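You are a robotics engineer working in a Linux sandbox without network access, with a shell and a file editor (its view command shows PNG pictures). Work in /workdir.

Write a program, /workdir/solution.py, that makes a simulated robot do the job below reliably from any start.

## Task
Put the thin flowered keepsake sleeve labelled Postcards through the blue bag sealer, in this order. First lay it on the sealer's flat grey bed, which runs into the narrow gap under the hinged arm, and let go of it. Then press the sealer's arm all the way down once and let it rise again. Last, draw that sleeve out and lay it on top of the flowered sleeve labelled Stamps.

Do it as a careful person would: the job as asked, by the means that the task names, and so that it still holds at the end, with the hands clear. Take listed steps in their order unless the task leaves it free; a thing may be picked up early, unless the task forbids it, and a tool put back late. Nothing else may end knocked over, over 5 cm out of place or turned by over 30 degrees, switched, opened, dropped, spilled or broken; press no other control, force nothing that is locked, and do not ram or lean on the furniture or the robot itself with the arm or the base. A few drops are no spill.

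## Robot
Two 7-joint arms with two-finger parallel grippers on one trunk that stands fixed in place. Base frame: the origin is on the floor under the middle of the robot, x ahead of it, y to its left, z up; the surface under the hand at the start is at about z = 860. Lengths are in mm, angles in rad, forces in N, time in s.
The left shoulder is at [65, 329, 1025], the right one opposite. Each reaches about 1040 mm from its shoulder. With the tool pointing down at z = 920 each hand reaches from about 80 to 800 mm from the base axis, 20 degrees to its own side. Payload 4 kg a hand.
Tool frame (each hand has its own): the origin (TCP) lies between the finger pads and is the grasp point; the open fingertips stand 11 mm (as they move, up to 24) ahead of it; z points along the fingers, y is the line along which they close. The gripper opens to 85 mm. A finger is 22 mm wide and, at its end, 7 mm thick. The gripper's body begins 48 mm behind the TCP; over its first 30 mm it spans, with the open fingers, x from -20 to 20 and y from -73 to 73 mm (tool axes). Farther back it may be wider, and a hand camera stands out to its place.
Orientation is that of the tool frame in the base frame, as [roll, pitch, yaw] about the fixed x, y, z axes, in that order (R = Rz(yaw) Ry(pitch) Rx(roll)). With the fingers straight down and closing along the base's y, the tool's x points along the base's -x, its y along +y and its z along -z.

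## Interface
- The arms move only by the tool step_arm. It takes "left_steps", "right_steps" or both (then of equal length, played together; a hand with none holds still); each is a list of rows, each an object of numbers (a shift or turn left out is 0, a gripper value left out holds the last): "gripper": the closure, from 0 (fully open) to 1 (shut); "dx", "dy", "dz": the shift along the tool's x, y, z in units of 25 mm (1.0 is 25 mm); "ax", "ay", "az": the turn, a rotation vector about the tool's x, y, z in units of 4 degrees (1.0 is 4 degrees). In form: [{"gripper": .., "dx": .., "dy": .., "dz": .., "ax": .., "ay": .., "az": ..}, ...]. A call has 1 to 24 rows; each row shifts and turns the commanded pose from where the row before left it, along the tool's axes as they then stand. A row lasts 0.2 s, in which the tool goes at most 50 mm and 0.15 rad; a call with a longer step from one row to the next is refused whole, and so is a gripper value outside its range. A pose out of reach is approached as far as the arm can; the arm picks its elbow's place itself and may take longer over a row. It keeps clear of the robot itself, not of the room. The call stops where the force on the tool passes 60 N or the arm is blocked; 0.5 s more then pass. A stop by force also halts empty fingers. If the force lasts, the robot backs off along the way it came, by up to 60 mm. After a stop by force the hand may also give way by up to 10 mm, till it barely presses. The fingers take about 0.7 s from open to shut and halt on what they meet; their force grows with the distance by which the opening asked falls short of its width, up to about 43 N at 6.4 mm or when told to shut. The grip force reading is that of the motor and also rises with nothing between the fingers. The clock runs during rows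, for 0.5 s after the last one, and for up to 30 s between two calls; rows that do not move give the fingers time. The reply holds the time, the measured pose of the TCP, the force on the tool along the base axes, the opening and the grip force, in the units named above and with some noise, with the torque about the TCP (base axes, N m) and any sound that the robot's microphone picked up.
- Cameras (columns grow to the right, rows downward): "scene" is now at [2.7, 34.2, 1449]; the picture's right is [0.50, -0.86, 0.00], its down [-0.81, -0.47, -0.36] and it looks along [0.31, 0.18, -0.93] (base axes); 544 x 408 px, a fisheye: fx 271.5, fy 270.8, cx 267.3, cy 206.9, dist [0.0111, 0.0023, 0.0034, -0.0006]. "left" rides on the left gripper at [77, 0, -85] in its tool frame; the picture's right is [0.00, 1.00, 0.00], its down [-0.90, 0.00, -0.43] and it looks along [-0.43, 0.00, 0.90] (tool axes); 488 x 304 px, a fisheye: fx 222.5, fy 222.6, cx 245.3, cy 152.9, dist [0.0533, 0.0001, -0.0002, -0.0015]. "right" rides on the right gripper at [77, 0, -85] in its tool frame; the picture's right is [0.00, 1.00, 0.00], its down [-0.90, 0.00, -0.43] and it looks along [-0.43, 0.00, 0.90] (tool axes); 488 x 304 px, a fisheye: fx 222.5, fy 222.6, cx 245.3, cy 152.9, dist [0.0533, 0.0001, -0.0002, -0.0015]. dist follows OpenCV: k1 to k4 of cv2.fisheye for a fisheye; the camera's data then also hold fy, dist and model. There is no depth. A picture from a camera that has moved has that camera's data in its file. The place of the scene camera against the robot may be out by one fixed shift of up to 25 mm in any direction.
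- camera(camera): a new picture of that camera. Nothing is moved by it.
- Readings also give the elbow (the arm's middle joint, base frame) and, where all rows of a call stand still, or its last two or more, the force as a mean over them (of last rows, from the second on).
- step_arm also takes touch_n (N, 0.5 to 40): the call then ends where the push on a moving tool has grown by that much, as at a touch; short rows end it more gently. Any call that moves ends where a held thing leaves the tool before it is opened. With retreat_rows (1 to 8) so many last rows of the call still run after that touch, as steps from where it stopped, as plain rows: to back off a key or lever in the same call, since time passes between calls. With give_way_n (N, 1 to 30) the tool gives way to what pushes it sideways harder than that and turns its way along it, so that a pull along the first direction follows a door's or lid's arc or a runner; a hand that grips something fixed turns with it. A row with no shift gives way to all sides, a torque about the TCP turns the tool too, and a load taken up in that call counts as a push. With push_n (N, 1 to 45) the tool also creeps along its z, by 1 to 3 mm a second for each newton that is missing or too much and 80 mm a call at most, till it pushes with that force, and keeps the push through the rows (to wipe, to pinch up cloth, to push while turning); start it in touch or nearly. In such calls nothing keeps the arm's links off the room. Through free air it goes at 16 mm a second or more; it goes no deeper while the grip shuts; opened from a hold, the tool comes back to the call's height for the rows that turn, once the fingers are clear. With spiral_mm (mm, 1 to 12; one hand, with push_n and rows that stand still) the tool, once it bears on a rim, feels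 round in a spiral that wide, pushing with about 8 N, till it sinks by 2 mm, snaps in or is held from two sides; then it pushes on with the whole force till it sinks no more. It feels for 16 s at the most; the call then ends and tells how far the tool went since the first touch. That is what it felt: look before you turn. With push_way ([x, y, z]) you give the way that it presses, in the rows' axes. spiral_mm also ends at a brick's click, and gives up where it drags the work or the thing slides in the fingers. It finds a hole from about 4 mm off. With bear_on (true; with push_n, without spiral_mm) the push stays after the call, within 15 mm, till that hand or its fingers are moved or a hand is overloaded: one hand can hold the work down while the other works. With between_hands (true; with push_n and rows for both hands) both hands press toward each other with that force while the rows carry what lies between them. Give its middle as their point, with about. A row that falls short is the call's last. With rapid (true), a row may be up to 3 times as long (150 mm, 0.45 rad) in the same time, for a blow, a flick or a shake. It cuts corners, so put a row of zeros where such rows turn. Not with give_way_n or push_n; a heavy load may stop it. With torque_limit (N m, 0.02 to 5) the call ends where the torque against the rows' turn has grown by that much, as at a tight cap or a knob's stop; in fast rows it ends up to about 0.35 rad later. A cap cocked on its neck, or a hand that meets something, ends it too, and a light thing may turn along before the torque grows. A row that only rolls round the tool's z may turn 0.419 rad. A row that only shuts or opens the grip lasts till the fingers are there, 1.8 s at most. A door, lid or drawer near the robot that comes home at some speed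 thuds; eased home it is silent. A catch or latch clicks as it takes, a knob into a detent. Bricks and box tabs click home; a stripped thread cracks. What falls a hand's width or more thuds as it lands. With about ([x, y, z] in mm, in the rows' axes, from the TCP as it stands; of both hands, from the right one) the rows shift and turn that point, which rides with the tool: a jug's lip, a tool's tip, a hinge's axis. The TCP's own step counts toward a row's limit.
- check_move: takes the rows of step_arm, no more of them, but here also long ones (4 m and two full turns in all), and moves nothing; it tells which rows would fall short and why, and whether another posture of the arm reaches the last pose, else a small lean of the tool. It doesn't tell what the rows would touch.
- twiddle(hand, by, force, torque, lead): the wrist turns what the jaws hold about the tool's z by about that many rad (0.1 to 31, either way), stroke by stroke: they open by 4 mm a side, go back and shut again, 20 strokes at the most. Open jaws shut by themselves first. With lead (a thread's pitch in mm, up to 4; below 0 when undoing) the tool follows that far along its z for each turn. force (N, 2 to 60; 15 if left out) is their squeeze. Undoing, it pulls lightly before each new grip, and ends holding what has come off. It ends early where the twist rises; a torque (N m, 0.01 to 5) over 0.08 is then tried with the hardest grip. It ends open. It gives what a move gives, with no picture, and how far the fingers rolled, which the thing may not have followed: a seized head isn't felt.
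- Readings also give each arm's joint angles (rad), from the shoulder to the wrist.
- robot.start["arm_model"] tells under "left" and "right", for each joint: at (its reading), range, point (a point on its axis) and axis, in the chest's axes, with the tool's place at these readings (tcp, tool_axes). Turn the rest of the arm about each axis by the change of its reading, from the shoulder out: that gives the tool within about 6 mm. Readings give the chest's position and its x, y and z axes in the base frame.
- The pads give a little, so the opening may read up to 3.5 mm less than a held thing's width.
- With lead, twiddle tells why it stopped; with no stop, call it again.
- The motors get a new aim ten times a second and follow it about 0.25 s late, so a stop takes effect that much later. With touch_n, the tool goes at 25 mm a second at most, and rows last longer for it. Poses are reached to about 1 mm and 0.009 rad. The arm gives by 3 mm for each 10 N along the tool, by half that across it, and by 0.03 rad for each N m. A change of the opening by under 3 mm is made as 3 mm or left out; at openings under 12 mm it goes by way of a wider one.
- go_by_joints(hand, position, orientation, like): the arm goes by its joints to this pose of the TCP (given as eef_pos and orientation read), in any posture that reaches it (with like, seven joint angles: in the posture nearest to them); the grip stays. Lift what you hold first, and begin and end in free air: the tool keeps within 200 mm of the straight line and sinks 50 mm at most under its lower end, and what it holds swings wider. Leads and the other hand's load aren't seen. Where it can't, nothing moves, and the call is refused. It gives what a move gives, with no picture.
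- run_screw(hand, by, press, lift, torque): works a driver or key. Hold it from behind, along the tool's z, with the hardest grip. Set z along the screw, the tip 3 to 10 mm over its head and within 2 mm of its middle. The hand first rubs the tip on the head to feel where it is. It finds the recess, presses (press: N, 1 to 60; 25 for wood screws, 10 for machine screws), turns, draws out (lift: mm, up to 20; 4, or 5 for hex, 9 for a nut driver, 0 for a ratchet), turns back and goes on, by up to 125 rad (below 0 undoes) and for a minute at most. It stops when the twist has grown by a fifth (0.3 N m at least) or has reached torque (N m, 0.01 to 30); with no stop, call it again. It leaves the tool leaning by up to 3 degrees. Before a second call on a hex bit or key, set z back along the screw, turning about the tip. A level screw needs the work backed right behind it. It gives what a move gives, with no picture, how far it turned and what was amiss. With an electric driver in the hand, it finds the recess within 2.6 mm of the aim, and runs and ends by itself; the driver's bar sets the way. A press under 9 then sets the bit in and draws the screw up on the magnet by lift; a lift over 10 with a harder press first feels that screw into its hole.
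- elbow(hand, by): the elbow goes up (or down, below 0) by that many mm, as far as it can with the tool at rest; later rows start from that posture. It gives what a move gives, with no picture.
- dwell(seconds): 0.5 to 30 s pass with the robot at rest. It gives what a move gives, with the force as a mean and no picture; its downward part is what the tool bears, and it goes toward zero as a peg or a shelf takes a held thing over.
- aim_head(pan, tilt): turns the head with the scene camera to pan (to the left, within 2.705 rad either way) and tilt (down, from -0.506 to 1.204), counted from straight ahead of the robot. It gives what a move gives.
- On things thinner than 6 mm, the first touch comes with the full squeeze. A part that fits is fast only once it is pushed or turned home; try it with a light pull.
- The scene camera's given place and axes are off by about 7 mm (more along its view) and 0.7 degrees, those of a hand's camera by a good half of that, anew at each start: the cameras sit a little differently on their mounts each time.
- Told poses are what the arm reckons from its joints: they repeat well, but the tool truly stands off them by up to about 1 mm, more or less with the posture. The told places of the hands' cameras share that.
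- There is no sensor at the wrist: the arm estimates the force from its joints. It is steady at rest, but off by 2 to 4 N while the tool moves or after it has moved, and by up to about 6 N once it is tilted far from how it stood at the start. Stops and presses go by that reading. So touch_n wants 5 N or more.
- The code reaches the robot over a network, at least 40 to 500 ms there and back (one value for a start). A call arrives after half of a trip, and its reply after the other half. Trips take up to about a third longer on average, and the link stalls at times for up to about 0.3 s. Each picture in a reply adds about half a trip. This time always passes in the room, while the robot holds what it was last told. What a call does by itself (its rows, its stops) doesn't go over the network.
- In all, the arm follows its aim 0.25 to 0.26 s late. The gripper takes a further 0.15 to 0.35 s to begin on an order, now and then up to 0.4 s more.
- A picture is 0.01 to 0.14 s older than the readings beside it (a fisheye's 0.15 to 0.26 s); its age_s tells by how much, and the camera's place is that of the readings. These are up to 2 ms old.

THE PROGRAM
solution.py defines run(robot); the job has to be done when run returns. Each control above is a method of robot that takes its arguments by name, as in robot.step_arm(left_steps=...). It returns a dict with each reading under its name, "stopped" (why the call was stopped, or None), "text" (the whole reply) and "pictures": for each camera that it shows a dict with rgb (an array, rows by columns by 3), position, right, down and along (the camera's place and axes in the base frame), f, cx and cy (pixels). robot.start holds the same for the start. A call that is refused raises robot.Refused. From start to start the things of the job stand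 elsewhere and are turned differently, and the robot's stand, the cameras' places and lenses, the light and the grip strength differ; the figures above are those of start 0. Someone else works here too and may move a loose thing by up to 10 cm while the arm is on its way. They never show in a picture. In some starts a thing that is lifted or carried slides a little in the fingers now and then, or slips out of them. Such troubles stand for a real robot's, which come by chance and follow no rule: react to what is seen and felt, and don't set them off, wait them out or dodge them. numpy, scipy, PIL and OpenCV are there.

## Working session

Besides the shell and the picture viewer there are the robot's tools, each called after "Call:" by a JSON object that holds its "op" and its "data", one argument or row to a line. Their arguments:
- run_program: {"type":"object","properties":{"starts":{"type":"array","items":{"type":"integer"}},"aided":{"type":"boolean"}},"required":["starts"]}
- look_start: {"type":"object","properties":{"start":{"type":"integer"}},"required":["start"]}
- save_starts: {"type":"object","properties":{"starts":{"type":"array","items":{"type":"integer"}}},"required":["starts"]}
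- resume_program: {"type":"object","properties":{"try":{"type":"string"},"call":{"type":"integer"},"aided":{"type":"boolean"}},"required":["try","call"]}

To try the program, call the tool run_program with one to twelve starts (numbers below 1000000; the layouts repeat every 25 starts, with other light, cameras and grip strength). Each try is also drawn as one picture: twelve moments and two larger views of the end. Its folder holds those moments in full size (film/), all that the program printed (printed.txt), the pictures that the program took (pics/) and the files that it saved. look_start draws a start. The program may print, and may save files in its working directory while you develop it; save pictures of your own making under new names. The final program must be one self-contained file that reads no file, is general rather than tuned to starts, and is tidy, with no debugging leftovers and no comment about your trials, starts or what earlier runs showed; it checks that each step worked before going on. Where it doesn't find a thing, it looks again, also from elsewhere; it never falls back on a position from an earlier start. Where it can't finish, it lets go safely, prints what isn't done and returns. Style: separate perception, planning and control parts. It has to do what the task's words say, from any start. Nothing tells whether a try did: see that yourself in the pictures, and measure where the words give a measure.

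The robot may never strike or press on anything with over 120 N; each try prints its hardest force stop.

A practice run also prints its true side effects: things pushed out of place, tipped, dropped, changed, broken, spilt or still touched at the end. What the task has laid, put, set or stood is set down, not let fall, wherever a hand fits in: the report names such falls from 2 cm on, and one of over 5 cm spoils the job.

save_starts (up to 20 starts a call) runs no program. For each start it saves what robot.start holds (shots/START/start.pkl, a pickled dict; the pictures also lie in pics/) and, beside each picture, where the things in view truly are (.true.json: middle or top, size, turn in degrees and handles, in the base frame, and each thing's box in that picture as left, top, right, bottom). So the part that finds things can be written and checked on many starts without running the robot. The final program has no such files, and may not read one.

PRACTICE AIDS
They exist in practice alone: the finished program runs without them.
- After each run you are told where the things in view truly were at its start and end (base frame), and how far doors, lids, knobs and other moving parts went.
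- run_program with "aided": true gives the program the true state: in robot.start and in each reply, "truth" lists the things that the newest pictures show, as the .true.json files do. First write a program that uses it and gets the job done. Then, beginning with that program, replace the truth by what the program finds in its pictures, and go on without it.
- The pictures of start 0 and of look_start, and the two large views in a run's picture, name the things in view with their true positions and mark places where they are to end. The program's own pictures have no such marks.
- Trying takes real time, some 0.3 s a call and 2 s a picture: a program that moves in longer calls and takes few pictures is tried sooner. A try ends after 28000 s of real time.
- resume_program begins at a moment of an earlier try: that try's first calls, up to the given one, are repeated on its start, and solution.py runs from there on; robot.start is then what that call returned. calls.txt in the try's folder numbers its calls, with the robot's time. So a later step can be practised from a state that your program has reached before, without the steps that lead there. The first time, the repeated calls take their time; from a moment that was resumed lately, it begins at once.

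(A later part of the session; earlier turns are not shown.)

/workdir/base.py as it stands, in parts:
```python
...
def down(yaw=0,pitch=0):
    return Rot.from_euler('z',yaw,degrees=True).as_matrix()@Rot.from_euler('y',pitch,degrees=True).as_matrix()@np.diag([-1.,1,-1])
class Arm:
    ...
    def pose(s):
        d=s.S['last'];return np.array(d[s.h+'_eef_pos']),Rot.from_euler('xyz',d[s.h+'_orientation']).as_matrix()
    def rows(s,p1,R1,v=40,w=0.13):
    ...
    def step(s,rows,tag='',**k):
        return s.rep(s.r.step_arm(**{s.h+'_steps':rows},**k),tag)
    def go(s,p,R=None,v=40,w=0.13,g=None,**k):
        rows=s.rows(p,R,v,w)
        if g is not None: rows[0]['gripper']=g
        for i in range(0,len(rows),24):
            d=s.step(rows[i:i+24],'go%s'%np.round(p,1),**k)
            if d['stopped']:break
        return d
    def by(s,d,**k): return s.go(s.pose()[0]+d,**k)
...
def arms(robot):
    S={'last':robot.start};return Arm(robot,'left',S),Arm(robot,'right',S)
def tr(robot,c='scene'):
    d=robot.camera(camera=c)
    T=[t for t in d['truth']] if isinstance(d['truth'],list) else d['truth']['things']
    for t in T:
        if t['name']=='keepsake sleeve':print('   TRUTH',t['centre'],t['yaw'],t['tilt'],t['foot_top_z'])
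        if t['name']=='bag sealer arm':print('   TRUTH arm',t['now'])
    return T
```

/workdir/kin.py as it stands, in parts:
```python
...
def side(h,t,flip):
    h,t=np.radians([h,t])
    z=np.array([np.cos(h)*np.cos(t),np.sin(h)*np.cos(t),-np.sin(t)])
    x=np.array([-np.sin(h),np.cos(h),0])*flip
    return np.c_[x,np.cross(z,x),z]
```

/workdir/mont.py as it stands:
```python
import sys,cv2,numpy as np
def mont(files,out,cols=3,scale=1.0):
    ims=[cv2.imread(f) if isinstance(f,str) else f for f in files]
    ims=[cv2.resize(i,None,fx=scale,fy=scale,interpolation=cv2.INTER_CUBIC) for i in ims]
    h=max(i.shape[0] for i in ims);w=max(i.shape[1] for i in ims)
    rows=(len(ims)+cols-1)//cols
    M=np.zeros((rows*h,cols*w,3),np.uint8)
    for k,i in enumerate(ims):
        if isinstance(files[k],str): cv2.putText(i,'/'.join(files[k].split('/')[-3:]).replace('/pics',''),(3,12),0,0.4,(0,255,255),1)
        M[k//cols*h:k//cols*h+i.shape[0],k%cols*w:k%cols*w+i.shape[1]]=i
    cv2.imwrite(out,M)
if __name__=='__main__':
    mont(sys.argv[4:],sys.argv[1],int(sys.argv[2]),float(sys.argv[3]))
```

Call:
{"op": "run_program", "data": {
  "starts": [6],
  "aided": true
}}

```text
start 6: the program ran to its end; ended at 46 s after 27 calls; force stops 0; side effects: none; picture: runs/003_start6/film.png
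truly, at the start (base frame, mm): keepsake sleeve middle [240.0, 117.0, 861.0], turned -180.0 degrees; bag sealer bed top [440.0, 145.0, 910.0], turned 90.0 degrees; bag sealer arm middle [510.0, 151.0, 976.0], turned to -0.0 degrees (shut 0.0, open 16.0); keepsake sleeve middle [487.0, -171.0, 861.0], turned 11.0 degrees; bag sealer timer dial middle [456.0, -5.0, 884.0], turned to 0.0 degrees (shut 0.0, open 120.0); bag sealer middle [432.0, 130.0, 902.0], turned -90.0 degrees; slide viewer power switch middle [445.0, -380.0, 909.0], turned to -0.0 degrees (shut 0.0, open 40.0); slide viewer middle [540.0, -430.0, 945.0], turned -90.0 degrees; slide viewer focus dial middle [442.0, -465.0, 903.0], turned to 0.0 degrees (shut 0.0, open 180.0)
truly, at the end (base frame, mm): keepsake sleeve middle [231.0, 107.0, 861.0], turned 168.0 degrees; bag sealer bed top [440.0, 145.0, 910.0], turned 90.0 degrees; bag sealer arm middle [510.0, 151.0, 976.0], turned to -0.0 degrees (shut 0.0, open 16.0); keepsake sleeve middle [487.0, -171.0, 861.0], turned 11.0 degrees; bag sealer timer dial middle [456.0, -5.0, 884.0], turned to 0.0 degrees (shut 0.0, open 120.0); bag sealer middle [432.0, 130.0, 902.0], turned -90.0 degrees; slide viewer power switch middle [445.0, -380.0, 909.0], turned to -0.0 degrees (shut 0.0, open 40.0); slide viewer middle [540.0, -430.0, 945.0], turned -90.0 degrees; slide viewer focus dial middle [442.0, -465.0, 903.0], turned to 0.0 degrees (shut 0.0, open 180.0)
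truly, parts that move: bag sealer arm turns from 0 (shut) to 16 (open) degrees: -0 at the start, -0 to -0 on the way, -0 at the end; bag sealer timer dial turns from 0 (shut) to 120 (open) degrees: 0 at the start, 0 to 0 on the way, 0 at the end; slide viewer power switch turns from 0 (shut) to 40 (open) degrees: -0 at the start, -0 to -0 on the way, -0 at the end; slide viewer focus dial turns from 0 (shut) to 180 (open) degrees: 0 at the start, 0 to 0 on the way, 0 at the end
 in row 9 (left hand): the force on the tool changed by as much as was asked; the commanded pose now lies on the row's line, as far along as the tool got
 left 34.3 [240.7, 116.2, 881.8] [3.14, -0.002, -3.133] F [-0.3, -0.2, 1.5] T [-0.01, 0.03, 0.16] w 60.5 0.2 q [-0.01  0.43 -1.13  2.24  0.56  0.79  1.64] None 
   TRUTH [240.0, 117.0, 861.0] -180.0 0 [860.0, 863.0]
   TRUTH arm -0.0
   TRUTH [487.0, -171.0, 861.0] 11.0 0 [860.0, 863.0]
go[240.7 156.2 881.8] left 37.2 [240.0, 154.8, 881.6] [-3.138, 0.002, 3.138] F [-0.2, -2.6, 5.5] T [0.04, -0.04, 0.15] w 60.5 1.3 q [-0.21  0.38 -1.21  2.32  0.53  0.75  1.76] None 
time_s: 37.2
left_eef_pos: [240.0, 154.8, 881.6]
left_orientation: [-3.138, 0.002, 3.138]
left_wrist_force: [-0.2, -2.6, 5.5]
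left_ft_torque: [0.04, -0.04, 0.15]
left_gripper_width: 60.5
left_finger_force: 1.3
left_joint angles: [-0.211, 0.379, -1.213, 2.323, 0.531, 0.75, 1.763]
left_elbow: [205.1, 371.0, 1418.0]
right_eef_pos: [399.8, -250.0, 1199.9]
right_orientation: [3.138, -0.002, -3.141]
right_wrist_force: [-1.2, -0.8, 0.3]
right_ft_torque: [0.08, -0.09, -0.08]
right_gripper_width: 85.2
right_finger_force: 0.1
right_joint angles: [0.093, 0.106, -0.154, 1.255, 0.012, 1.784, 2.897]
right_elbow: [104.0, -331.0, 1442.9]
left joints allow a turn about the tool's z of: [2.443, -5.411]
chest position: [-0.0, 0.0, 1024.8]
chest axes: [[1.0, 0.0, 0.0001], [0.0, 1.0, 0.0001], [-0.0001, -0.0001, 1.0]]
head pan, tilt: [0.0, 1.201]
   TRUTH [239.0, 147.0, 861.0] 179.0 0 [860.0, 863.0]
   TRUTH arm -0.0
   TRUTH [487.0, -171.0, 861.0] 11.0 0 [860.0, 863.0]
go[230.  154.8 881.6] left 40.2 [230.5, 155.7, 881.6] [3.142, 0.003, -2.881] F [0.5, -0.9, 5.9] T [0.1, 0.05, 0.04] w 60.5 1.8 q [-0.16  0.32 -1.15  2.34  0.45  0.72  1.56] None 
   TRUTH [234.0, 146.0, 861.0] -178.0 0 [860.0, 863.0]
   TRUTH arm -0.0
   TRUTH [487.0, -171.0, 861.0] 11.0 0 [860.0, 863.0]
go[230.5 115.7 881.6] left 43.3 [230.0, 117.5, 881.5] [3.14, 0.0, -3.136] F [0.1, 1.1, 3.9] T [-0.04, 0.14, 0.1] w 60.0 0.2 q [-0.01  0.41 -1.15  2.26  0.55  0.78  1.62] None 
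   TRUTH [231.0, 107.0, 861.0] 168.0 0 [860.0, 863.0]
   TRUTH arm -0.0
   TRUTH [487.0, -171.0, 861.0] 11.0 0 [860.0, 863.0]
go[230.  117.5 981.5] left 45.1 [230.9, 116.7, 980.6] [3.14, -0.003, -3.14] F [1.3, 0.3, -0.1] T [0.02, 0.24, 0.23] w 59.5 0.0 q [-0.43  0.25 -1.52  2.06  0.28  1.09  1.92] None 
   TRUTH [231.0, 107.0, 861.0] 168.0 0 [860.0, 863.0]
   TRUTH arm -0.0
   TRUTH [487.0, -171.0, 861.0] 11.0 0 [860.0, 863.0]
```

```bash
cd /workdir; ls runs/003_start6 runs/003_start6/pics; grep -E "^(go|grip|dict| left| in)" runs/003_start6/printed.txt | cut -c1-700|head -20; python3 mont.py v/a.png 3 1.3 runs/003_start6/pics/*right.png runs/003_start6/pics/*left.png
```

```text
runs/003_start6:
calls.txt
film
film.png
pics
printed.txt
solution.py

runs/003_start6/pics:
000_left.json
000_left.png
000_right.json
000_right.png
000_scene.json
000_scene.png
005_right.json
005_right.png
007_right.json
007_right.png
010_right.json
010_right.png
012_right.json
012_right.png
016_left.json
016_left.png
019_left.json
019_left.png
024_scene.json
024_scene.png
026_scene.json
026_scene.png
028_scene.json
028_scene.png
030_scene.json
030_scene.png
032_scene.json
032_scene.png
dict_keys(['stopped', 'text', 'time_s', 'left_eef_pos', 'left_orientation', 'left_wrist_force', 'left_ft_torque', 'left_gripper_width', 'left_finger_force', 'left_joint angles', 'left_elbow', 'right_eef_pos', 'right_orientation', 'right_wrist_force', 'right_ft_torque', 'right_gripper_width', 'right_finger_force', 'right_joint angles', 'right_elbow', 'chest position', 'chest axes', 'head pan, tilt', 'truth', 'pictures']) dict_keys([])
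go[ 330  130 1100] left 4.8 [330.0, 130.4, 1099.4] [3.142, 0.004, -1.571] F [0.3, 0.9, -0.7] T [-0.08, 0.16, 0.22] w 85.2 0.1 q [ 0.58  0.06 -0.06  1.63  0.01  1.46  0.93] None 
go[ 330 -170 1160] right 9.0 [331.3, -170.4, 1160.1] [-0.779, -1.569, -0.798] F [-1.2, 2.7, 1.3] T [-0.37, -0.46, -0.08] w 85.2 0.0 q [-0.39  0.33  0.15  2.24 -1.14  1.89  2.64] None 
grip left 11.6 [330.2, 129.6, 1099.6] [-3.141, 0.002, -1.567] F [1.1, -0.8, -0.6] T [0.16, 0.24, 0.16] w 42.5 0.1 q [ 0.58  0.06 -0.06  1.62  0.01  1.46  0.93] None 
grip left 14.1 [330.2, 129.6, 1099.6] [-3.141, 0.002, -1.567] F [1.1, -0.8, -0.6] T [0.16, 0.25, 0.18] w 21.2 0.1 q [ 0.58  0.06 -0.06  1.62  0.01  1.46  0.93] None 
grip left 16.5 [330.2, 129.6, 1099.6] [-3.141, 0.002, -1.567] F [1.0, -0.9, -0.6] T [0.16, 0.23, 0.17] w 0.0 16.6 q [ 0.58  0.06 -0.06  1.62  0.01  1.46  0.93] None 
go[ 400 -250 1200] right 21.2 [399.6, -249.7, 1199.8] [3.138, -0.002, 3.14] F [-1.0, -0.5, 1.2] T [0.16, -0.11, -0.22] w 85.2 0.0 q [ 0.09  0.11 -0.15  1.25  0.01  1.78  2.9 ] None 
go[ 330  130 1150] left 25.6 [329.8, 130.5, 1143.0] [3.03, -0.766, -2.859] F [0.5, 3.1, 1.7] T [-0.41, -0.23, 0.33] w 0.0 16.9 q [-0.19  0.77 -1.23  1.14  0.01  2.05  1.85] None 
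go[240 117 960] left 28.4 [239.1, 118.1, 960.4] [-3.136, 0.0, 3.131] F [0.4, 0.1, 0.2] T [-0.03, 0.16, 0.07] w 60.0 0.0 q [-0.35  0.29 -1.44  2.1   0.34  1.03  1.89] None 
go[240 117 895] left 30.2 [239.9, 115.6, 894.8] [3.14, -0.003, -3.142] F [-0.2, 0.7, 1.0] T [-0.06, 0.16, 0.07] w 60.0 0.1 q [-0.06  0.41 -1.18  2.22  0.51  0.83  1.69] None 
go[240 117 870] left 32.9 [240.7, 116.2, 881.8] [3.14, -0.002, -3.135] F [-0.4, 0.0, 1.6] T [-0.01, 0.04, 0.15] w 60.5 0.6 q [-0.01  0.43 -1.13  2.24  0.56  0.79  1.64] stopped in row 9 (left hand): the force on the tool changed by as much as was asked; the commanded pose now lies on the row's line, as far along as the tool got 
 left 34.3 [240.7, 116.2, 881.8] [3.14, -0.002, -3.133] F [-0.3, -0.2, 1.5] T [-0.01, 0.03, 0.16] w 60.5 0.2 q [-0.01  0.43 -1.13  2.24  0.56  0.79  1.64] None 
go[240.7 156.2 881.8] left 37.2 [240.0, 154.8, 881.6] [-3.138, 0.002, 3.138] F [-0.2, -2.6, 5.5] T [0.04, -0.04, 0.15] w 60.5 1.3 q [-0.21  0.38 -1.21  2.32  0.53  0.75  1.76] None 
go[230.  154.8 881.6] left 40.2 [230.5, 155.7, 881.6] [3.142, 0.003, -2.881] F [0.5, -0.9, 5.9] T [0.1, 0.05, 0.04] w 60.5 1.8 q [-0.16  0.32 -1.15  2.34  0.45  0.72  1.56] None 
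go[230.5 115.7 881.6] left 43.3 [230.0, 117.5, 881.5] [3.14, 0.0, -3.136] F [0.1, 1.1, 3.9] T [-0.04, 0.14, 0.1] w 60.0 0.2 q [-0.01  0.41 -1.15  2.26  0.55  0.78  1.62] None 
go[230.  117.5 981.5] left 45.1 [230.9, 116.7, 980.6] [3.14, -0.003, -3.14] F [1.3, 0.3, -0.1] T [0.02, 0.24, 0.23] w 59.5 0.0 q [-0.43  0.25 -1.52  2.06  0.28  1.09  1.92] None 
```

View /workdir/runs/003_start6/film.png

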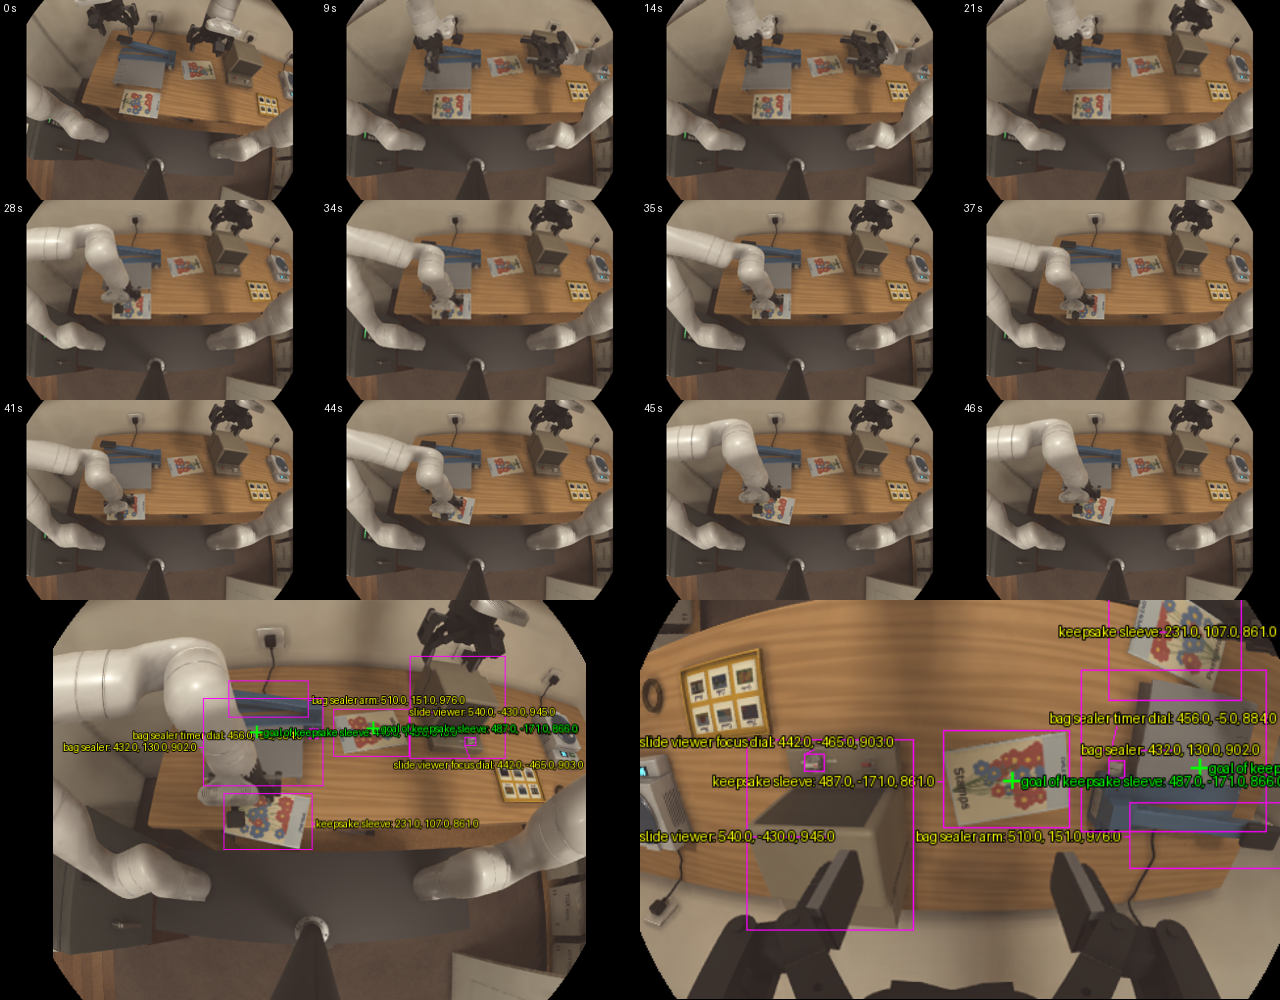

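View /workdir/v/a.png

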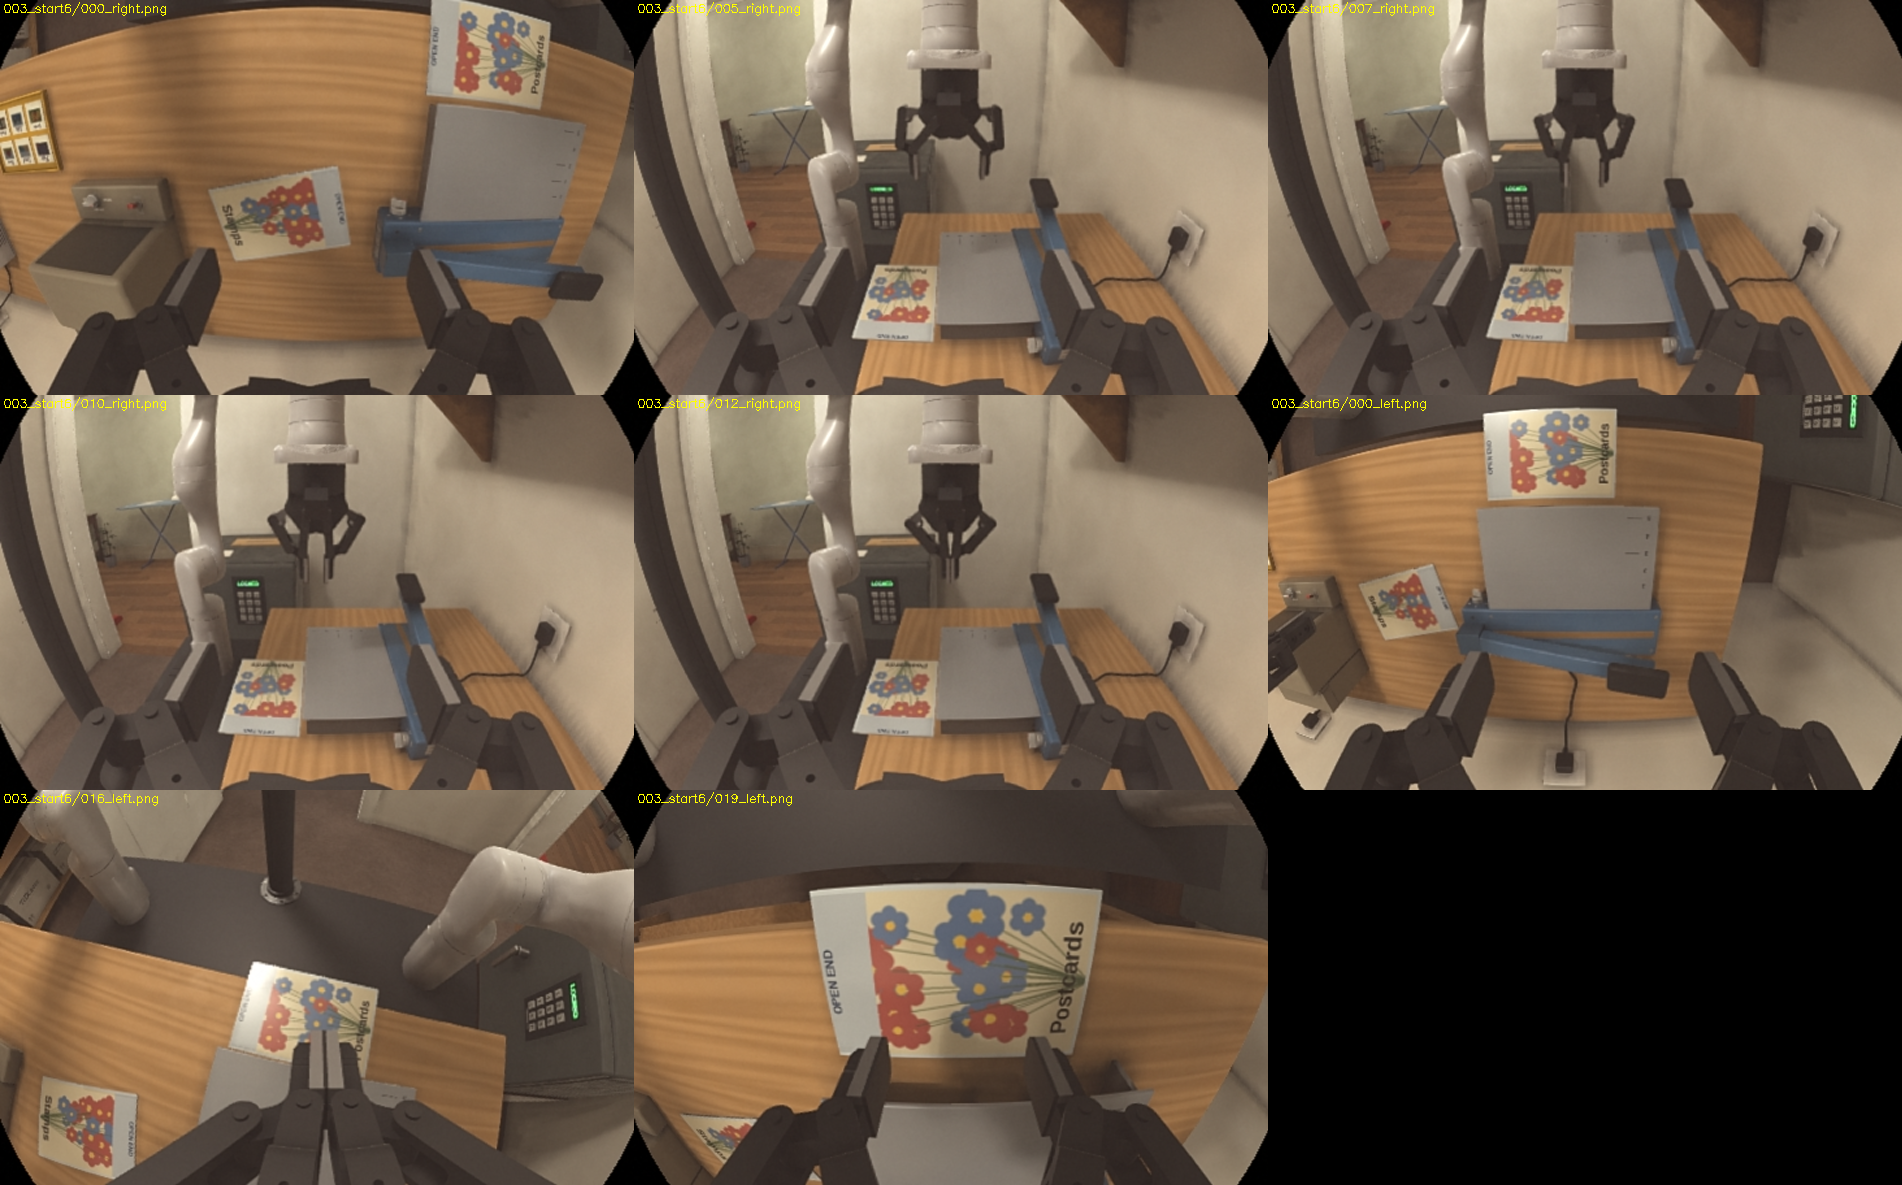

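```bash
cd /workdir; cat >> base.py <<'E'
def chk(A,poses):
    p,R=A.pose();rows=[]
    for p1,R1 in poses:
        p1=np.array(p1,float)
        rows.append(dict(zip(('dx','dy','dz','ax','ay','az'),map(float,np.r_[R.T@(p1-p)/25,np.degrees(Rot.from_matrix(R.T@R1).as_rotvec())/4]))));p,R=p1,R1
    return A.r.check_move(**{A.h+'_steps':rows})
E
cat > e1.py <<'E'
def run(robot):
    L,R=arms(robot)
    d=robot.aim_head(pan=0.0,tilt=1.2)
    R.go([380,-450,1250],down(0))
    L.go([300,-110,1050],down(0),g=0.05)
    for h,t,f in [(60,0,1),(60,0,-1),(50,5,1),(40,5,1),(0,5,1)]:
        d=chk(L,[([200,60,1000],side(h,45,f)),([100,60,900],side(h,t,f)),([100,60,862],side(h,t,f)),([135,117,862],side(h,t,f)),([135,117,930],side(h,t,f)),([245,145,930],side(h,15,f))])
        print('CHK',h,t,f,{k:v for k,v in d.items() if k!='truth'})
    L.go([240,117,960],down(0),g=0.05)
    L.go([240,117,890],down(0))
    d=L.go([240,117,870],down(0),v=2,touch_n=5)
    tr(robot)
    z=L.pose()[0][2]
    d=L.step([{}]*4,push_n=15)
    d=L.go([240,-130,L.pose()[0][2]],down(0),v=11,push_n=15)
    tr(robot)
    d=L.go([290,-130,L.pose()[0][2]],down(0),v=5,push_n=15)
    tr(robot)
    d=L.go(L.pose()[0],down(45),v=5,w=.05,push_n=15)
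    tr(robot)
    d=L.go(L.pose()[0],down(0),v=5,w=.12,push_n=15)
    tr(robot)
    d=L.go(L.pose()[0],down(-45),v=5,w=.05,push_n=10)
    tr(robot)
    d=L.go(L.pose()[0],down(0),v=5,w=.05,push_n=22)
    tr(robot)
    L.by([0,0,100])
    tr(robot)
E
cat kin.py base.py e1.py > solution.py
```

```text
(no output)
```

Call:
{"op": "run_program", "data": {
  "starts": [6],
  "aided": true
}}

```text
start 6: the program ran to its end; ended at 44 s after 27 calls; force stops 0; side effects: none; picture: runs/004_start6/film.png
truly, at the start (base frame, mm): keepsake sleeve middle [240.0, 117.0, 861.0], turned -180.0 degrees; bag sealer bed top [440.0, 145.0, 910.0], turned 90.0 degrees; bag sealer arm middle [510.0, 151.0, 976.0], turned to -0.0 degrees (shut 0.0, open 16.0); keepsake sleeve middle [487.0, -171.0, 861.0], turned 11.0 degrees; bag sealer timer dial middle [456.0, -5.0, 884.0], turned to 0.0 degrees (shut 0.0, open 120.0); bag sealer middle [432.0, 130.0, 902.0], turned -90.0 degrees; slide viewer power switch middle [445.0, -380.0, 909.0], turned to -0.0 degrees (shut 0.0, open 40.0); slide viewer middle [540.0, -430.0, 945.0], turned -90.0 degrees; slide viewer focus dial middle [442.0, -465.0, 903.0], turned to 0.0 degrees (shut 0.0, open 180.0)
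truly, at the end (base frame, mm): keepsake sleeve middle [287.0, -110.0, 861.0], turned -178.0 degrees; bag sealer bed top [440.0, 145.0, 910.0], turned 90.0 degrees; bag sealer arm middle [510.0, 151.0, 976.0], turned to -0.0 degrees (shut 0.0, open 16.0); keepsake sleeve middle [487.0, -171.0, 861.0], turned 11.0 degrees; bag sealer timer dial middle [456.0, -5.0, 884.0], turned to 0.0 degrees (shut 0.0, open 120.0); slide viewer power switch middle [445.0, -380.0, 909.0], turned to -0.0 degrees (shut 0.0, open 40.0); bag sealer middle [432.0, 130.0, 902.0], turned -90.0 degrees; slide viewer focus dial middle [442.0, -465.0, 903.0], turned to 0.0 degrees (shut 0.0, open 180.0); slide viewer middle [540.0, -430.0, 945.0], turned -90.0 degrees; photo slide middle [360.0, -600.0, 865.0], turned -90.0 degrees; photo slide middle [300.0, -600.0, 865.0], turned -90.0 degrees; photo slide middle [360.0, -660.0, 865.0], turned -90.0 degrees; slide tray middle [330.0, -660.0, 866.0], turned 90.0 degrees; photo slide middle [300.0, -660.0, 865.0], turned -90.0 degrees
truly, parts that move: bag sealer arm turns from 0 (shut) to 16 (open) degrees: -0 at the start, -0 to -0 on the way, -0 at the end; bag sealer timer dial turns from 0 (shut) to 120 (open) degrees: 0 at the start, 0 to 0 on the way, 0 at the end; slide viewer power switch turns from 0 (shut) to 40 (open) degrees: -0 at the start, -0 to -0 on the way, -0 at the end; slide viewer focus dial turns from 0 (shut) to 180 (open) degrees: 0 at the start, 0 to 0 on the way, 0 at the end
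.138] F [1.4, 1.7, 0.7] T [-0.34, 0.23, 0.17] w 81.2 0.1 q [ 0.94  0.47 -0.24  1.87  0.15  0.82  1.89] stopped in row 16 (left hand): the held thing left the tool; the commanded pose is now the measured one 
   TRUTH [241.0, -23.0, 861.0] -179.0 0 [860.0, 863.0]
   TRUTH arm -0.0
   TRUTH [487.0, -171.0, 861.0] 11.0 0 [860.0, 863.0]
go[ 290.  -130.   876.8] left 31.5 [291.5, -130.3, 872.4] [-3.136, 0.0, -3.14] F [-0.7, 1.4, 11.4] T [0.29, 0.08, 0.1] w 86.8 3.5 q [ 0.96  0.67 -0.23  1.51  0.17  0.97  1.9 ] None 
   TRUTH [283.0, -101.0, 861.0] -172.0 0 [860.0, 863.0]
   TRUTH arm -0.0
   TRUTH [487.0, -171.0, 861.0] 11.0 0 [860.0, 863.0]
go[ 291.5 -130.3  872.4] left 35.0 [292.4, -130.3, 876.4] [3.142, 0.0, -2.67] F [0.9, 0.0, -0.8] T [-0.04, 0.28, -0.1] w 80.5 0.1 q [ 1.02  0.65 -0.13  1.51  0.09  0.98  1.5 ] stopped in row 12 (left hand): the held thing left the tool; the commanded pose is now the measured one 
   TRUTH [276.0, -107.0, 861.0] -164.0 0 [860.0, 863.0]
   TRUTH arm -0.0
   TRUTH [487.0, -171.0, 861.0] 11.0 0 [860.0, 863.0]
go[ 292.4 -130.3  876.4] left 37.7 [293.4, -133.3, 874.4] [-3.133, 0.003, -3.138] F [-0.1, 1.8, 15.0] T [0.14, 0.36, 0.07] w 82.0 8.3 q [ 0.94  0.67 -0.26  1.5   0.19  0.98  1.88] None 
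   TRUTH [289.0, -107.0, 861.0] -178.0 0 [860.0, 863.0]
   TRUTH arm -0.0
   TRUTH [487.0, -171.0, 861.0] 11.0 0 [860.0, 863.0]
go[ 293.4 -133.3  874.4] left 39.7 [294.0, -133.9, 875.9] [-3.134, 0.0, 3.054] F [-0.3, -0.3, -0.1] T [0.05, 0.01, 0.1] w 84.8 0.1 q [ 0.93  0.68 -0.29  1.49  0.21  0.99  1.96] stopped in row 4 (left hand): the held thing left the tool; the commanded pose is now the measured one 
   TRUTH [288.0, -108.0, 861.0] -179.0 0 [860.0, 863.0]
   TRUTH arm -0.0
   TRUTH [487.0, -171.0, 861.0] 11.0 0 [860.0, 863.0]
go[ 294.  -133.9  875.9] left 41.9 [295.0, -135.4, 873.6] [-3.138, 0.009, 3.134] F [1.4, -0.8, 9.8] T [0.1, -0.02, 0.08] w 84.5 0.2 q [ 0.94  0.68 -0.27  1.49  0.21  0.99  1.88] None 
   TRUTH [287.0, -109.0, 861.0] -178.0 0 [860.0, 863.0]
   TRUTH arm -0.0
   TRUTH [487.0, -171.0, 861.0] 11.0 0 [860.0, 863.0]
go[ 295.  -135.4  973.6] left 43.5 [294.5, -134.0, 925.2] [-3.136, 0.005, 3.135] F [0.3, -1.5, -0.1] T [0.27, 0.14, 0.14] w 81.5 0.0 q [ 0.93  0.62 -0.29  1.43  0.19  1.12  1.9 ] stopped in row 2 (left hand): the held thing left the tool; the commanded pose is now the measured one 
   TRUTH [287.0, -110.0, 861.0] -178.0 0 [860.0, 863.0]
   TRUTH arm -0.0
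   TRUTH [487.0, -171.0, 861.0] 11.0 0 [860.0, 863.0]
```

```bash
cd /workdir; grep -v -E "TRUTH (arm|\[487)" $(ls -d runs/* | tail -1)/printed.txt | cut -c1-900
```

```text
go[ 380 -450 1250] right 6.9 [380.6, -449.5, 1249.1] [3.142, 0.0, -3.141] F [-0.7, -0.9, 0.3] T [0.22, -0.2, -0.19] w 85.2 0.1 q [-1.22  0.42 -1.58  1.05  0.48  2.05  3.02] None 
go[ 300 -110 1050] left 10.3 [301.5, -109.5, 1050.6] [-3.142, 0.0, 3.141] F [0.8, -0.3, 0.5] T [-0.03, 0.19, 0.12] w 81.2 0.0 q [ 0.95  0.48 -0.2   1.23  0.09  1.45  2.  ] None 
CHK 60 0 1 {'stopped': None, 'text': "left hand would fall short: row 2, 3 (row 2: the arm would meet the robot's body; short by 18.0 mm and 0.105 rad; another posture of the arm reaches the last pose)", 'left hand would fall short': "row 2, 3 (row 2: the arm would meet the robot's body; short by 18.0 mm and 0.105 rad; another posture of the arm reaches the last pose)", 'pictures': {}}
CHK 60 0 -1 {'stopped': None, 'text': "left hand would fall short: row 2, 3 (row 2: the arm would meet the robot's body; short by 18.0 mm and 0.105 rad; another posture of the arm reaches the last pose)", 'left hand would fall short': "row 2, 3 (row 2: the arm would meet the robot's body; short by 18.0 mm and 0.105 rad; another posture of the arm reaches the last pose)", 'pictures': {}}
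CHK 50 5 1 {'stopped': None, 'text': "left hand would fall short: row 2, 3, 4, 5 (row 2: the arm would meet the robot's body; short by 45.0 mm and 0.227 rad; another posture of the arm reaches the last pose)", 'left hand would fall short': "row 2, 3, 4, 5 (row 2: the arm would meet the robot's body; short by 45.0 mm and 0.227 rad; another posture of the arm reaches the last pose)", 'pictures': {}}
CHK 40 5 1 {'stopped': None, 'text': "left hand would fall short: row 2, 3, 4, 5, 6 (row 2: the arm would meet the robot's body; short by 64.0 mm and 0.314 rad; another posture of the arm reaches the last pose)", 'left hand would fall short': "row 2, 3, 4, 5, 6 (row 2: the arm would meet the robot's body; short by 64.0 mm and 0.314 rad; another posture of the arm reaches the last pose)", 'pictures': {}}
CHK 0 5 1 {'stopped': None, 'text': "left hand would fall short: row 1, 2, 3, 4, 5, 6 (row 1: the arm would meet the robot's body; short by 14.0 mm and 0.122 rad; no clear posture reaches the last pose from here; it does with the tool turned by [0.052, 0.192, 0.175] rad about the base axes)", 'left hand would fall short': "row 1, 2, 3, 4, 5, 6 (row 1: the arm would meet the robot's body; short by 14.0 mm and 0.122 rad; no clear posture reaches the last pose from here; it does with the tool turned by [0.052, 0.192, 0.175] rad about the base axes)", 'pictures': {}}
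go[240 117 960] left 14.8 [239.1, 115.9, 959.7] [-3.142, 0.0, 3.141] F [1.0, -0.1, -0.6] T [0.06, 0.16, 0.19] w 81.2 0.0 q [ 0.68  0.05 -0.2   2.12  0.01  0.98  2.26] None 
go[240 117 890] left 16.1 [239.4, 117.2, 889.3] [3.14, -0.002, 3.141] F [0.7, -2.5, 0.6] T [0.36, 0.25, 0.26] w 81.2 0.0 q [ 0.69  0.19 -0.21  2.25  0.06  0.71  2.21] None 
go[240 117 870] left 18.9 [240.5, 117.0, 875.5] [-3.142, 0.0, 3.141] F [1.3, -1.7, 2.4] T [0.34, 0.19, 0.13] w 81.5 0.3 q [ 0.69  0.23 -0.2   2.27  0.07  0.65  2.19] stopped in row 10 (left hand): the force on the tool changed by as much as was asked; the commanded pose now lies on the row's line, as far along as the tool got 
   TRUTH [240.0, 117.0, 861.0] 180.0 0 [860.0, 863.0]
 left 21.5 [240.8, 116.2, 874.7] [-3.14, 0.007, 3.14] F [-1.4, -0.8, 21.8] T [0.37, 0.5, 0.09] w 81.5 12.2 q [ 0.69  0.23 -0.2   2.28  0.08  0.64  2.19] None 
go[ 240.  -130.   874.7] left 25.4 [242.0, -38.8, 876.8] [3.14, 0.0, -3.138] F [1.4, 1.7, 0.7] T [-0.34, 0.23, 0.17] w 81.2 0.1 q [ 0.94  0.47 -0.24  1.87  0.15  0.82  1.89] stopped in row 16 (left hand): the held thing left the tool; the commanded pose is now the measured one 
   TRUTH [241.0, -23.0, 861.0] -179.0 0 [860.0, 863.0]
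go[ 290.  -130.   876.8] left 31.5 [291.5, -130.3, 872.4] [-3.136, 0.0, -3.14] F [-0.7, 1.4, 11.4] T [0.29, 0.08, 0.1] w 86.8 3.5 q [ 0.96  0.67 -0.23  1.51  0.17  0.97  1.9 ] None 
   TRUTH [283.0, -101.0, 861.0] -172.0 0 [860.0, 863.0]
go[ 291.5 -130.3  872.4] left 35.0 [292.4, -130.3, 876.4] [3.142, 0.0, -2.67] F [0.9, 0.0, -0.8] T [-0.04, 0.28, -0.1] w 80.5 0.1 q [ 1.02  0.65 -0.13  1.51  0.09  0.98  1.5 ] stopped in row 12 (left hand): the held thing left the tool; the commanded pose is now the measured one 
   TRUTH [276.0, -107.0, 861.0] -164.0 0 [860.0, 863.0]
go[ 292.4 -130.3  876.4] left 37.7 [293.4, -133.3, 874.4] [-3.133, 0.003, -3.138] F [-0.1, 1.8, 15.0] T [0.14, 0.36, 0.07] w 82.0 8.3 q [ 0.94  0.67 -0.26  1.5   0.19  0.98  1.88] None 
   TRUTH [289.0, -107.0, 861.0] -178.0 0 [860.0, 863.0]
go[ 293.4 -133.3  874.4] left 39.7 [294.0, -133.9, 875.9] [-3.134, 0.0, 3.054] F [-0.3, -0.3, -0.1] T [0.05, 0.01, 0.1] w 84.8 0.1 q [ 0.93  0.68 -0.29  1.49  0.21  0.99  1.96] stopped in row 4 (left hand): the held thing left the tool; the commanded pose is now the measured one 
   TRUTH [288.0, -108.0, 861.0] -179.0 0 [860.0, 863.0]
go[ 294.  -133.9  875.9] left 41.9 [295.0, -135.4, 873.6] [-3.138, 0.009, 3.134] F [1.4, -0.8, 9.8] T [0.1, -0.02, 0.08] w 84.5 0.2 q [ 0.94  0.68 -0.27  1.49  0.21  0.99  1.88] None 
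   TRUTH [287.0, -109.0, 861.0] -178.0 0 [860.0, 863.0]
go[ 295.  -135.4  973.6] left 43.5 [294.5, -134.0, 925.2] [-3.136, 0.005, 3.135] F [0.3, -1.5, -0.1] T [0.27, 0.14, 0.14] w 81.5 0.0 q [ 0.93  0.62 -0.29  1.43  0.19  1.12  1.9 ] stopped in row 2 (left hand): the held thing left the tool; the commanded pose is now the measured one 
   TRUTH [287.0, -110.0, 861.0] -178.0 0 [860.0, 863.0]
```

```bash
cd /workdir; cat >> base.py <<'E'
def sl(robot,near):
    d=robot.camera(camera='scene')
    t=min([t for t in d['truth'] if t['name']=='keepsake sleeve'],key=lambda t:np.linalg.norm(np.array(t['centre'][:2])-near[:2]))
    print('   TRUTH',t['centre'],t['yaw'],t['tilt'],t['foot_top_z']);return t
E
cat > e1.py <<'E'
def run(robot):
    L,R=arms(robot)
    d=robot.aim_head(pan=0.0,tilt=1.2)
    R.go([380,-450,1200],down(0))
    L.go([240,117,960],down(0),g=1)
    L.go([240,117,895],down(0))
    d=L.go([240,117,870],down(0),v=2,touch_n=5)
    L.by([0,0,-2.5])
    L.by([0,-250,0],v=15);sl(robot,L.pose()[0])
    L.by([60,0,0],v=10);t=sl(robot,L.pose()[0])
    L.go(L.pose()[0],down(45),w=.08);t=sl(robot,L.pose()[0])
    L.go(L.pose()[0],down(0),w=.08);t=sl(robot,L.pose()[0])
    for g,dep in [(0.6,3),(0.45,3),(0.3,3),(0.45,5)]:
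        print('=====',g,dep)
        L.by([0,0,15])
        L.go([*t['centre'][:2],895],down(0),g=g)
        L.by([0,0,-25],v=2,touch_n=5)
        L.by([0,0,-dep])
        L.go(L.pose()[0],down(60),w=.08);t=sl(robot,L.pose()[0])
        L.go(L.pose()[0],down(0),w=.08);t=sl(robot,L.pose()[0])
    L.by([0,0,100])
E
cat kin.py base.py e1.py > solution.py; cat > last.sh <<'E'
cat $(ls -d runs/* | tail -1)/printed.txt | cut -c1-${1:-210}
E
```

```text
(no output)
```

Call:
{"op": "run_program", "data": {
  "starts": [6],
  "aided": true
}}

```text
start 6: the program ran to its end; ended at 85 s after 47 calls; force stops 0; side effects: none; picture: runs/005_start6/film.png
truly, at the start (base frame, mm): keepsake sleeve middle [240.0, 117.0, 861.0], turned -180.0 degrees; bag sealer bed top [440.0, 145.0, 910.0], turned 90.0 degrees; bag sealer arm middle [510.0, 151.0, 976.0], turned to -0.0 degrees (shut 0.0, open 16.0); keepsake sleeve middle [487.0, -171.0, 861.0], turned 11.0 degrees; bag sealer timer dial middle [456.0, -5.0, 884.0], turned to 0.0 degrees (shut 0.0, open 120.0); bag sealer middle [432.0, 130.0, 902.0], turned -90.0 degrees; slide viewer power switch middle [445.0, -380.0, 909.0], turned to -0.0 degrees (shut 0.0, open 40.0); slide viewer middle [540.0, -430.0, 945.0], turned -90.0 degrees; slide viewer focus dial middle [442.0, -465.0, 903.0], turned to 0.0 degrees (shut 0.0, open 180.0)
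truly, at the end (base frame, mm): keepsake sleeve middle [306.0, -140.0, 861.0], turned 176.0 degrees; bag sealer bed top [440.0, 145.0, 910.0], turned 90.0 degrees; bag sealer arm middle [510.0, 151.0, 976.0], turned to -0.0 degrees (shut 0.0, open 16.0); keepsake sleeve middle [487.0, -171.0, 861.0], turned 11.0 degrees; bag sealer timer dial middle [456.0, -5.0, 884.0], turned to 0.0 degrees (shut 0.0, open 120.0); slide viewer power switch middle [445.0, -380.0, 909.0], turned to -0.0 degrees (shut 0.0, open 40.0); slide viewer focus dial middle [442.0, -465.0, 903.0], turned to 0.0 degrees (shut 0.0, open 180.0); slide viewer middle [540.0, -430.0, 945.0], turned -90.0 degrees; bag sealer middle [432.0, 130.0, 902.0], turned -90.0 degrees; photo slide middle [360.0, -600.0, 865.0], turned -90.0 degrees; photo slide middle [300.0, -600.0, 865.0], turned -90.0 degrees; photo slide middle [360.0, -660.0, 865.0], turned -90.0 degrees; slide tray middle [330.0, -660.0, 866.0], turned 90.0 degrees; photo slide middle [300.0, -660.0, 865.0], turned -90.0 degrees; photo slide middle [360.0, -720.0, 865.0], turned -90.0 degrees; photo slide middle [300.0, -720.0, 865.0], turned -90.0 degrees
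truly, parts that move: bag sealer arm turns from 0 (shut) to 16 (open) degrees: -0 at the start, -0 to -0 on the way, -0 at the end; bag sealer timer dial turns from 0 (shut) to 120 (open) degrees: 0 at the start, 0 to 0 on the way, 0 at the end; slide viewer power switch turns from 0 (shut) to 40 (open) degrees: -0 at the start, -0 to -0 on the way, -0 at the end; slide viewer focus dial turns from 0 (shut) to 180 (open) degrees: 0 at the start, 0 to 0 on the way, 0 at the end
.0, 3.136] F [1.8, -0.4, 0.8] T [0.17, 0.41, 0.07] w 60.0 0.2 q [ 0.95  0.68 -0.24  1.45  0.18  1.03  1.91] stopped in row 11 (left hand): the force on the tool changed by as much as was asked; the commanded pose now lies on the row's line, as far along as the tool got 
go[ 298.6 -139.6  878.8] left 61.5 [298.6, -139.8, 881.7] [-3.14, 0.002, 3.136] F [1.3, 0.4, 4.8] T [0.18, 0.42, 0.16] w 60.5 0.8 q [ 0.96  0.68 -0.24  1.46  0.18  1.03  1.91] None 
go[ 298.6 -139.8  881.7] left 65.0 [298.6, -140.4, 881.4] [3.141, 0.002, -2.095] F [-0.2, -2.4, 5.4] T [0.32, -0.05, 0.17] w 60.5 0.9 q [ 1.12  0.67  0.03  1.46 -0.02  1.02  1.01] None 
   TRUTH [301.0, -137.0, 861.0] -178.0 0 [860.0, 863.0]
go[ 298.6 -140.4  881.4] left 69.1 [298.4, -139.8, 881.5] [-3.138, 0.002, -3.136] F [0.0, -0.5, 4.4] T [-0.02, 0.08, 0.18] w 60.5 0.8 q [ 0.95  0.68 -0.24  1.46  0.18  1.02  1.9 ] None 
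   TRUTH [303.0, -139.0, 861.0] 176.0 0 [860.0, 863.0]
===== 0.45 5
go[ 298.4 -139.8  896.5] left 70.5 [298.0, -138.7, 893.1] [3.14, -0.002, -3.138] F [1.5, -0.7, 0.1] T [-0.01, 0.32, 0.27] w 60.0 0.0 q [ 0.95  0.67 -0.25  1.44  0.17  1.06  1.9 ] None 
go[ 303. -139.  895.] left 72.1 [303.4, -139.4, 895.5] [3.14, -0.002, -3.138] F [1.5, -0.9, 1.3] T [0.15, 0.27, -0.07] w 46.8 0.0 q [ 0.94  0.67 -0.25  1.42  0.18  1.07  1.91] None 
go[ 303.4 -139.4  870.5] left 74.7 [303.3, -139.4, 884.5] [3.14, -0.002, -3.138] F [1.8, 0.4, 2.3] T [0.01, 0.5, 0.14] w 46.8 0.1 q [ 0.94  0.68 -0.25  1.44  0.18  1.04  1.91] stopped in row 9 (left hand): the force on the tool changed by as much as was asked; the commanded pose now lies on the row's line, as far along as the tool got 
go[ 303.3 -139.4  879.5] left 75.8 [303.3, -139.8, 884.2] [3.141, 0.0, -3.138] F [0.9, 1.9, 9.1] T [0.16, 0.55, 0.17] w 47.5 1.5 q [ 0.94  0.69 -0.25  1.44  0.18  1.04  1.9 ] None 
go[ 303.3 -139.8  884.2] left 79.3 [304.9, -140.1, 884.0] [-3.138, 0.0, -2.107] F [2.6, 2.7, 8.7] T [0.0, 0.34, 0.02] w 47.5 1.0 q [ 1.1   0.67  0.01  1.45 -0.01  1.03  1.02] None 
   TRUTH [295.0, -143.0, 861.0] -180.0 0 [860.0, 863.0]
go[ 304.9 -140.1  884. ] left 83.2 [303.5, -140.7, 884.0] [-3.138, -0.004, -3.131] F [-1.4, 1.4, 9.3] T [0.07, 0.04, 0.26] w 47.5 1.2 q [ 0.94  0.69 -0.25  1.44  0.18  1.04  1.9 ] None 
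   TRUTH [306.0, -140.0, 861.0] 176.0 0 [860.0, 863.0]
go[ 303.5 -140.7  984. ] left 85.1 [303.7, -139.9, 979.3] [-3.138, -0.005, -3.134] F [0.3, -1.7, -0.9] T [0.33, 0.02, 0.12] w 46.8 0.0 q [ 0.93  0.59 -0.29  1.28  0.16  1.29  1.92] None
```

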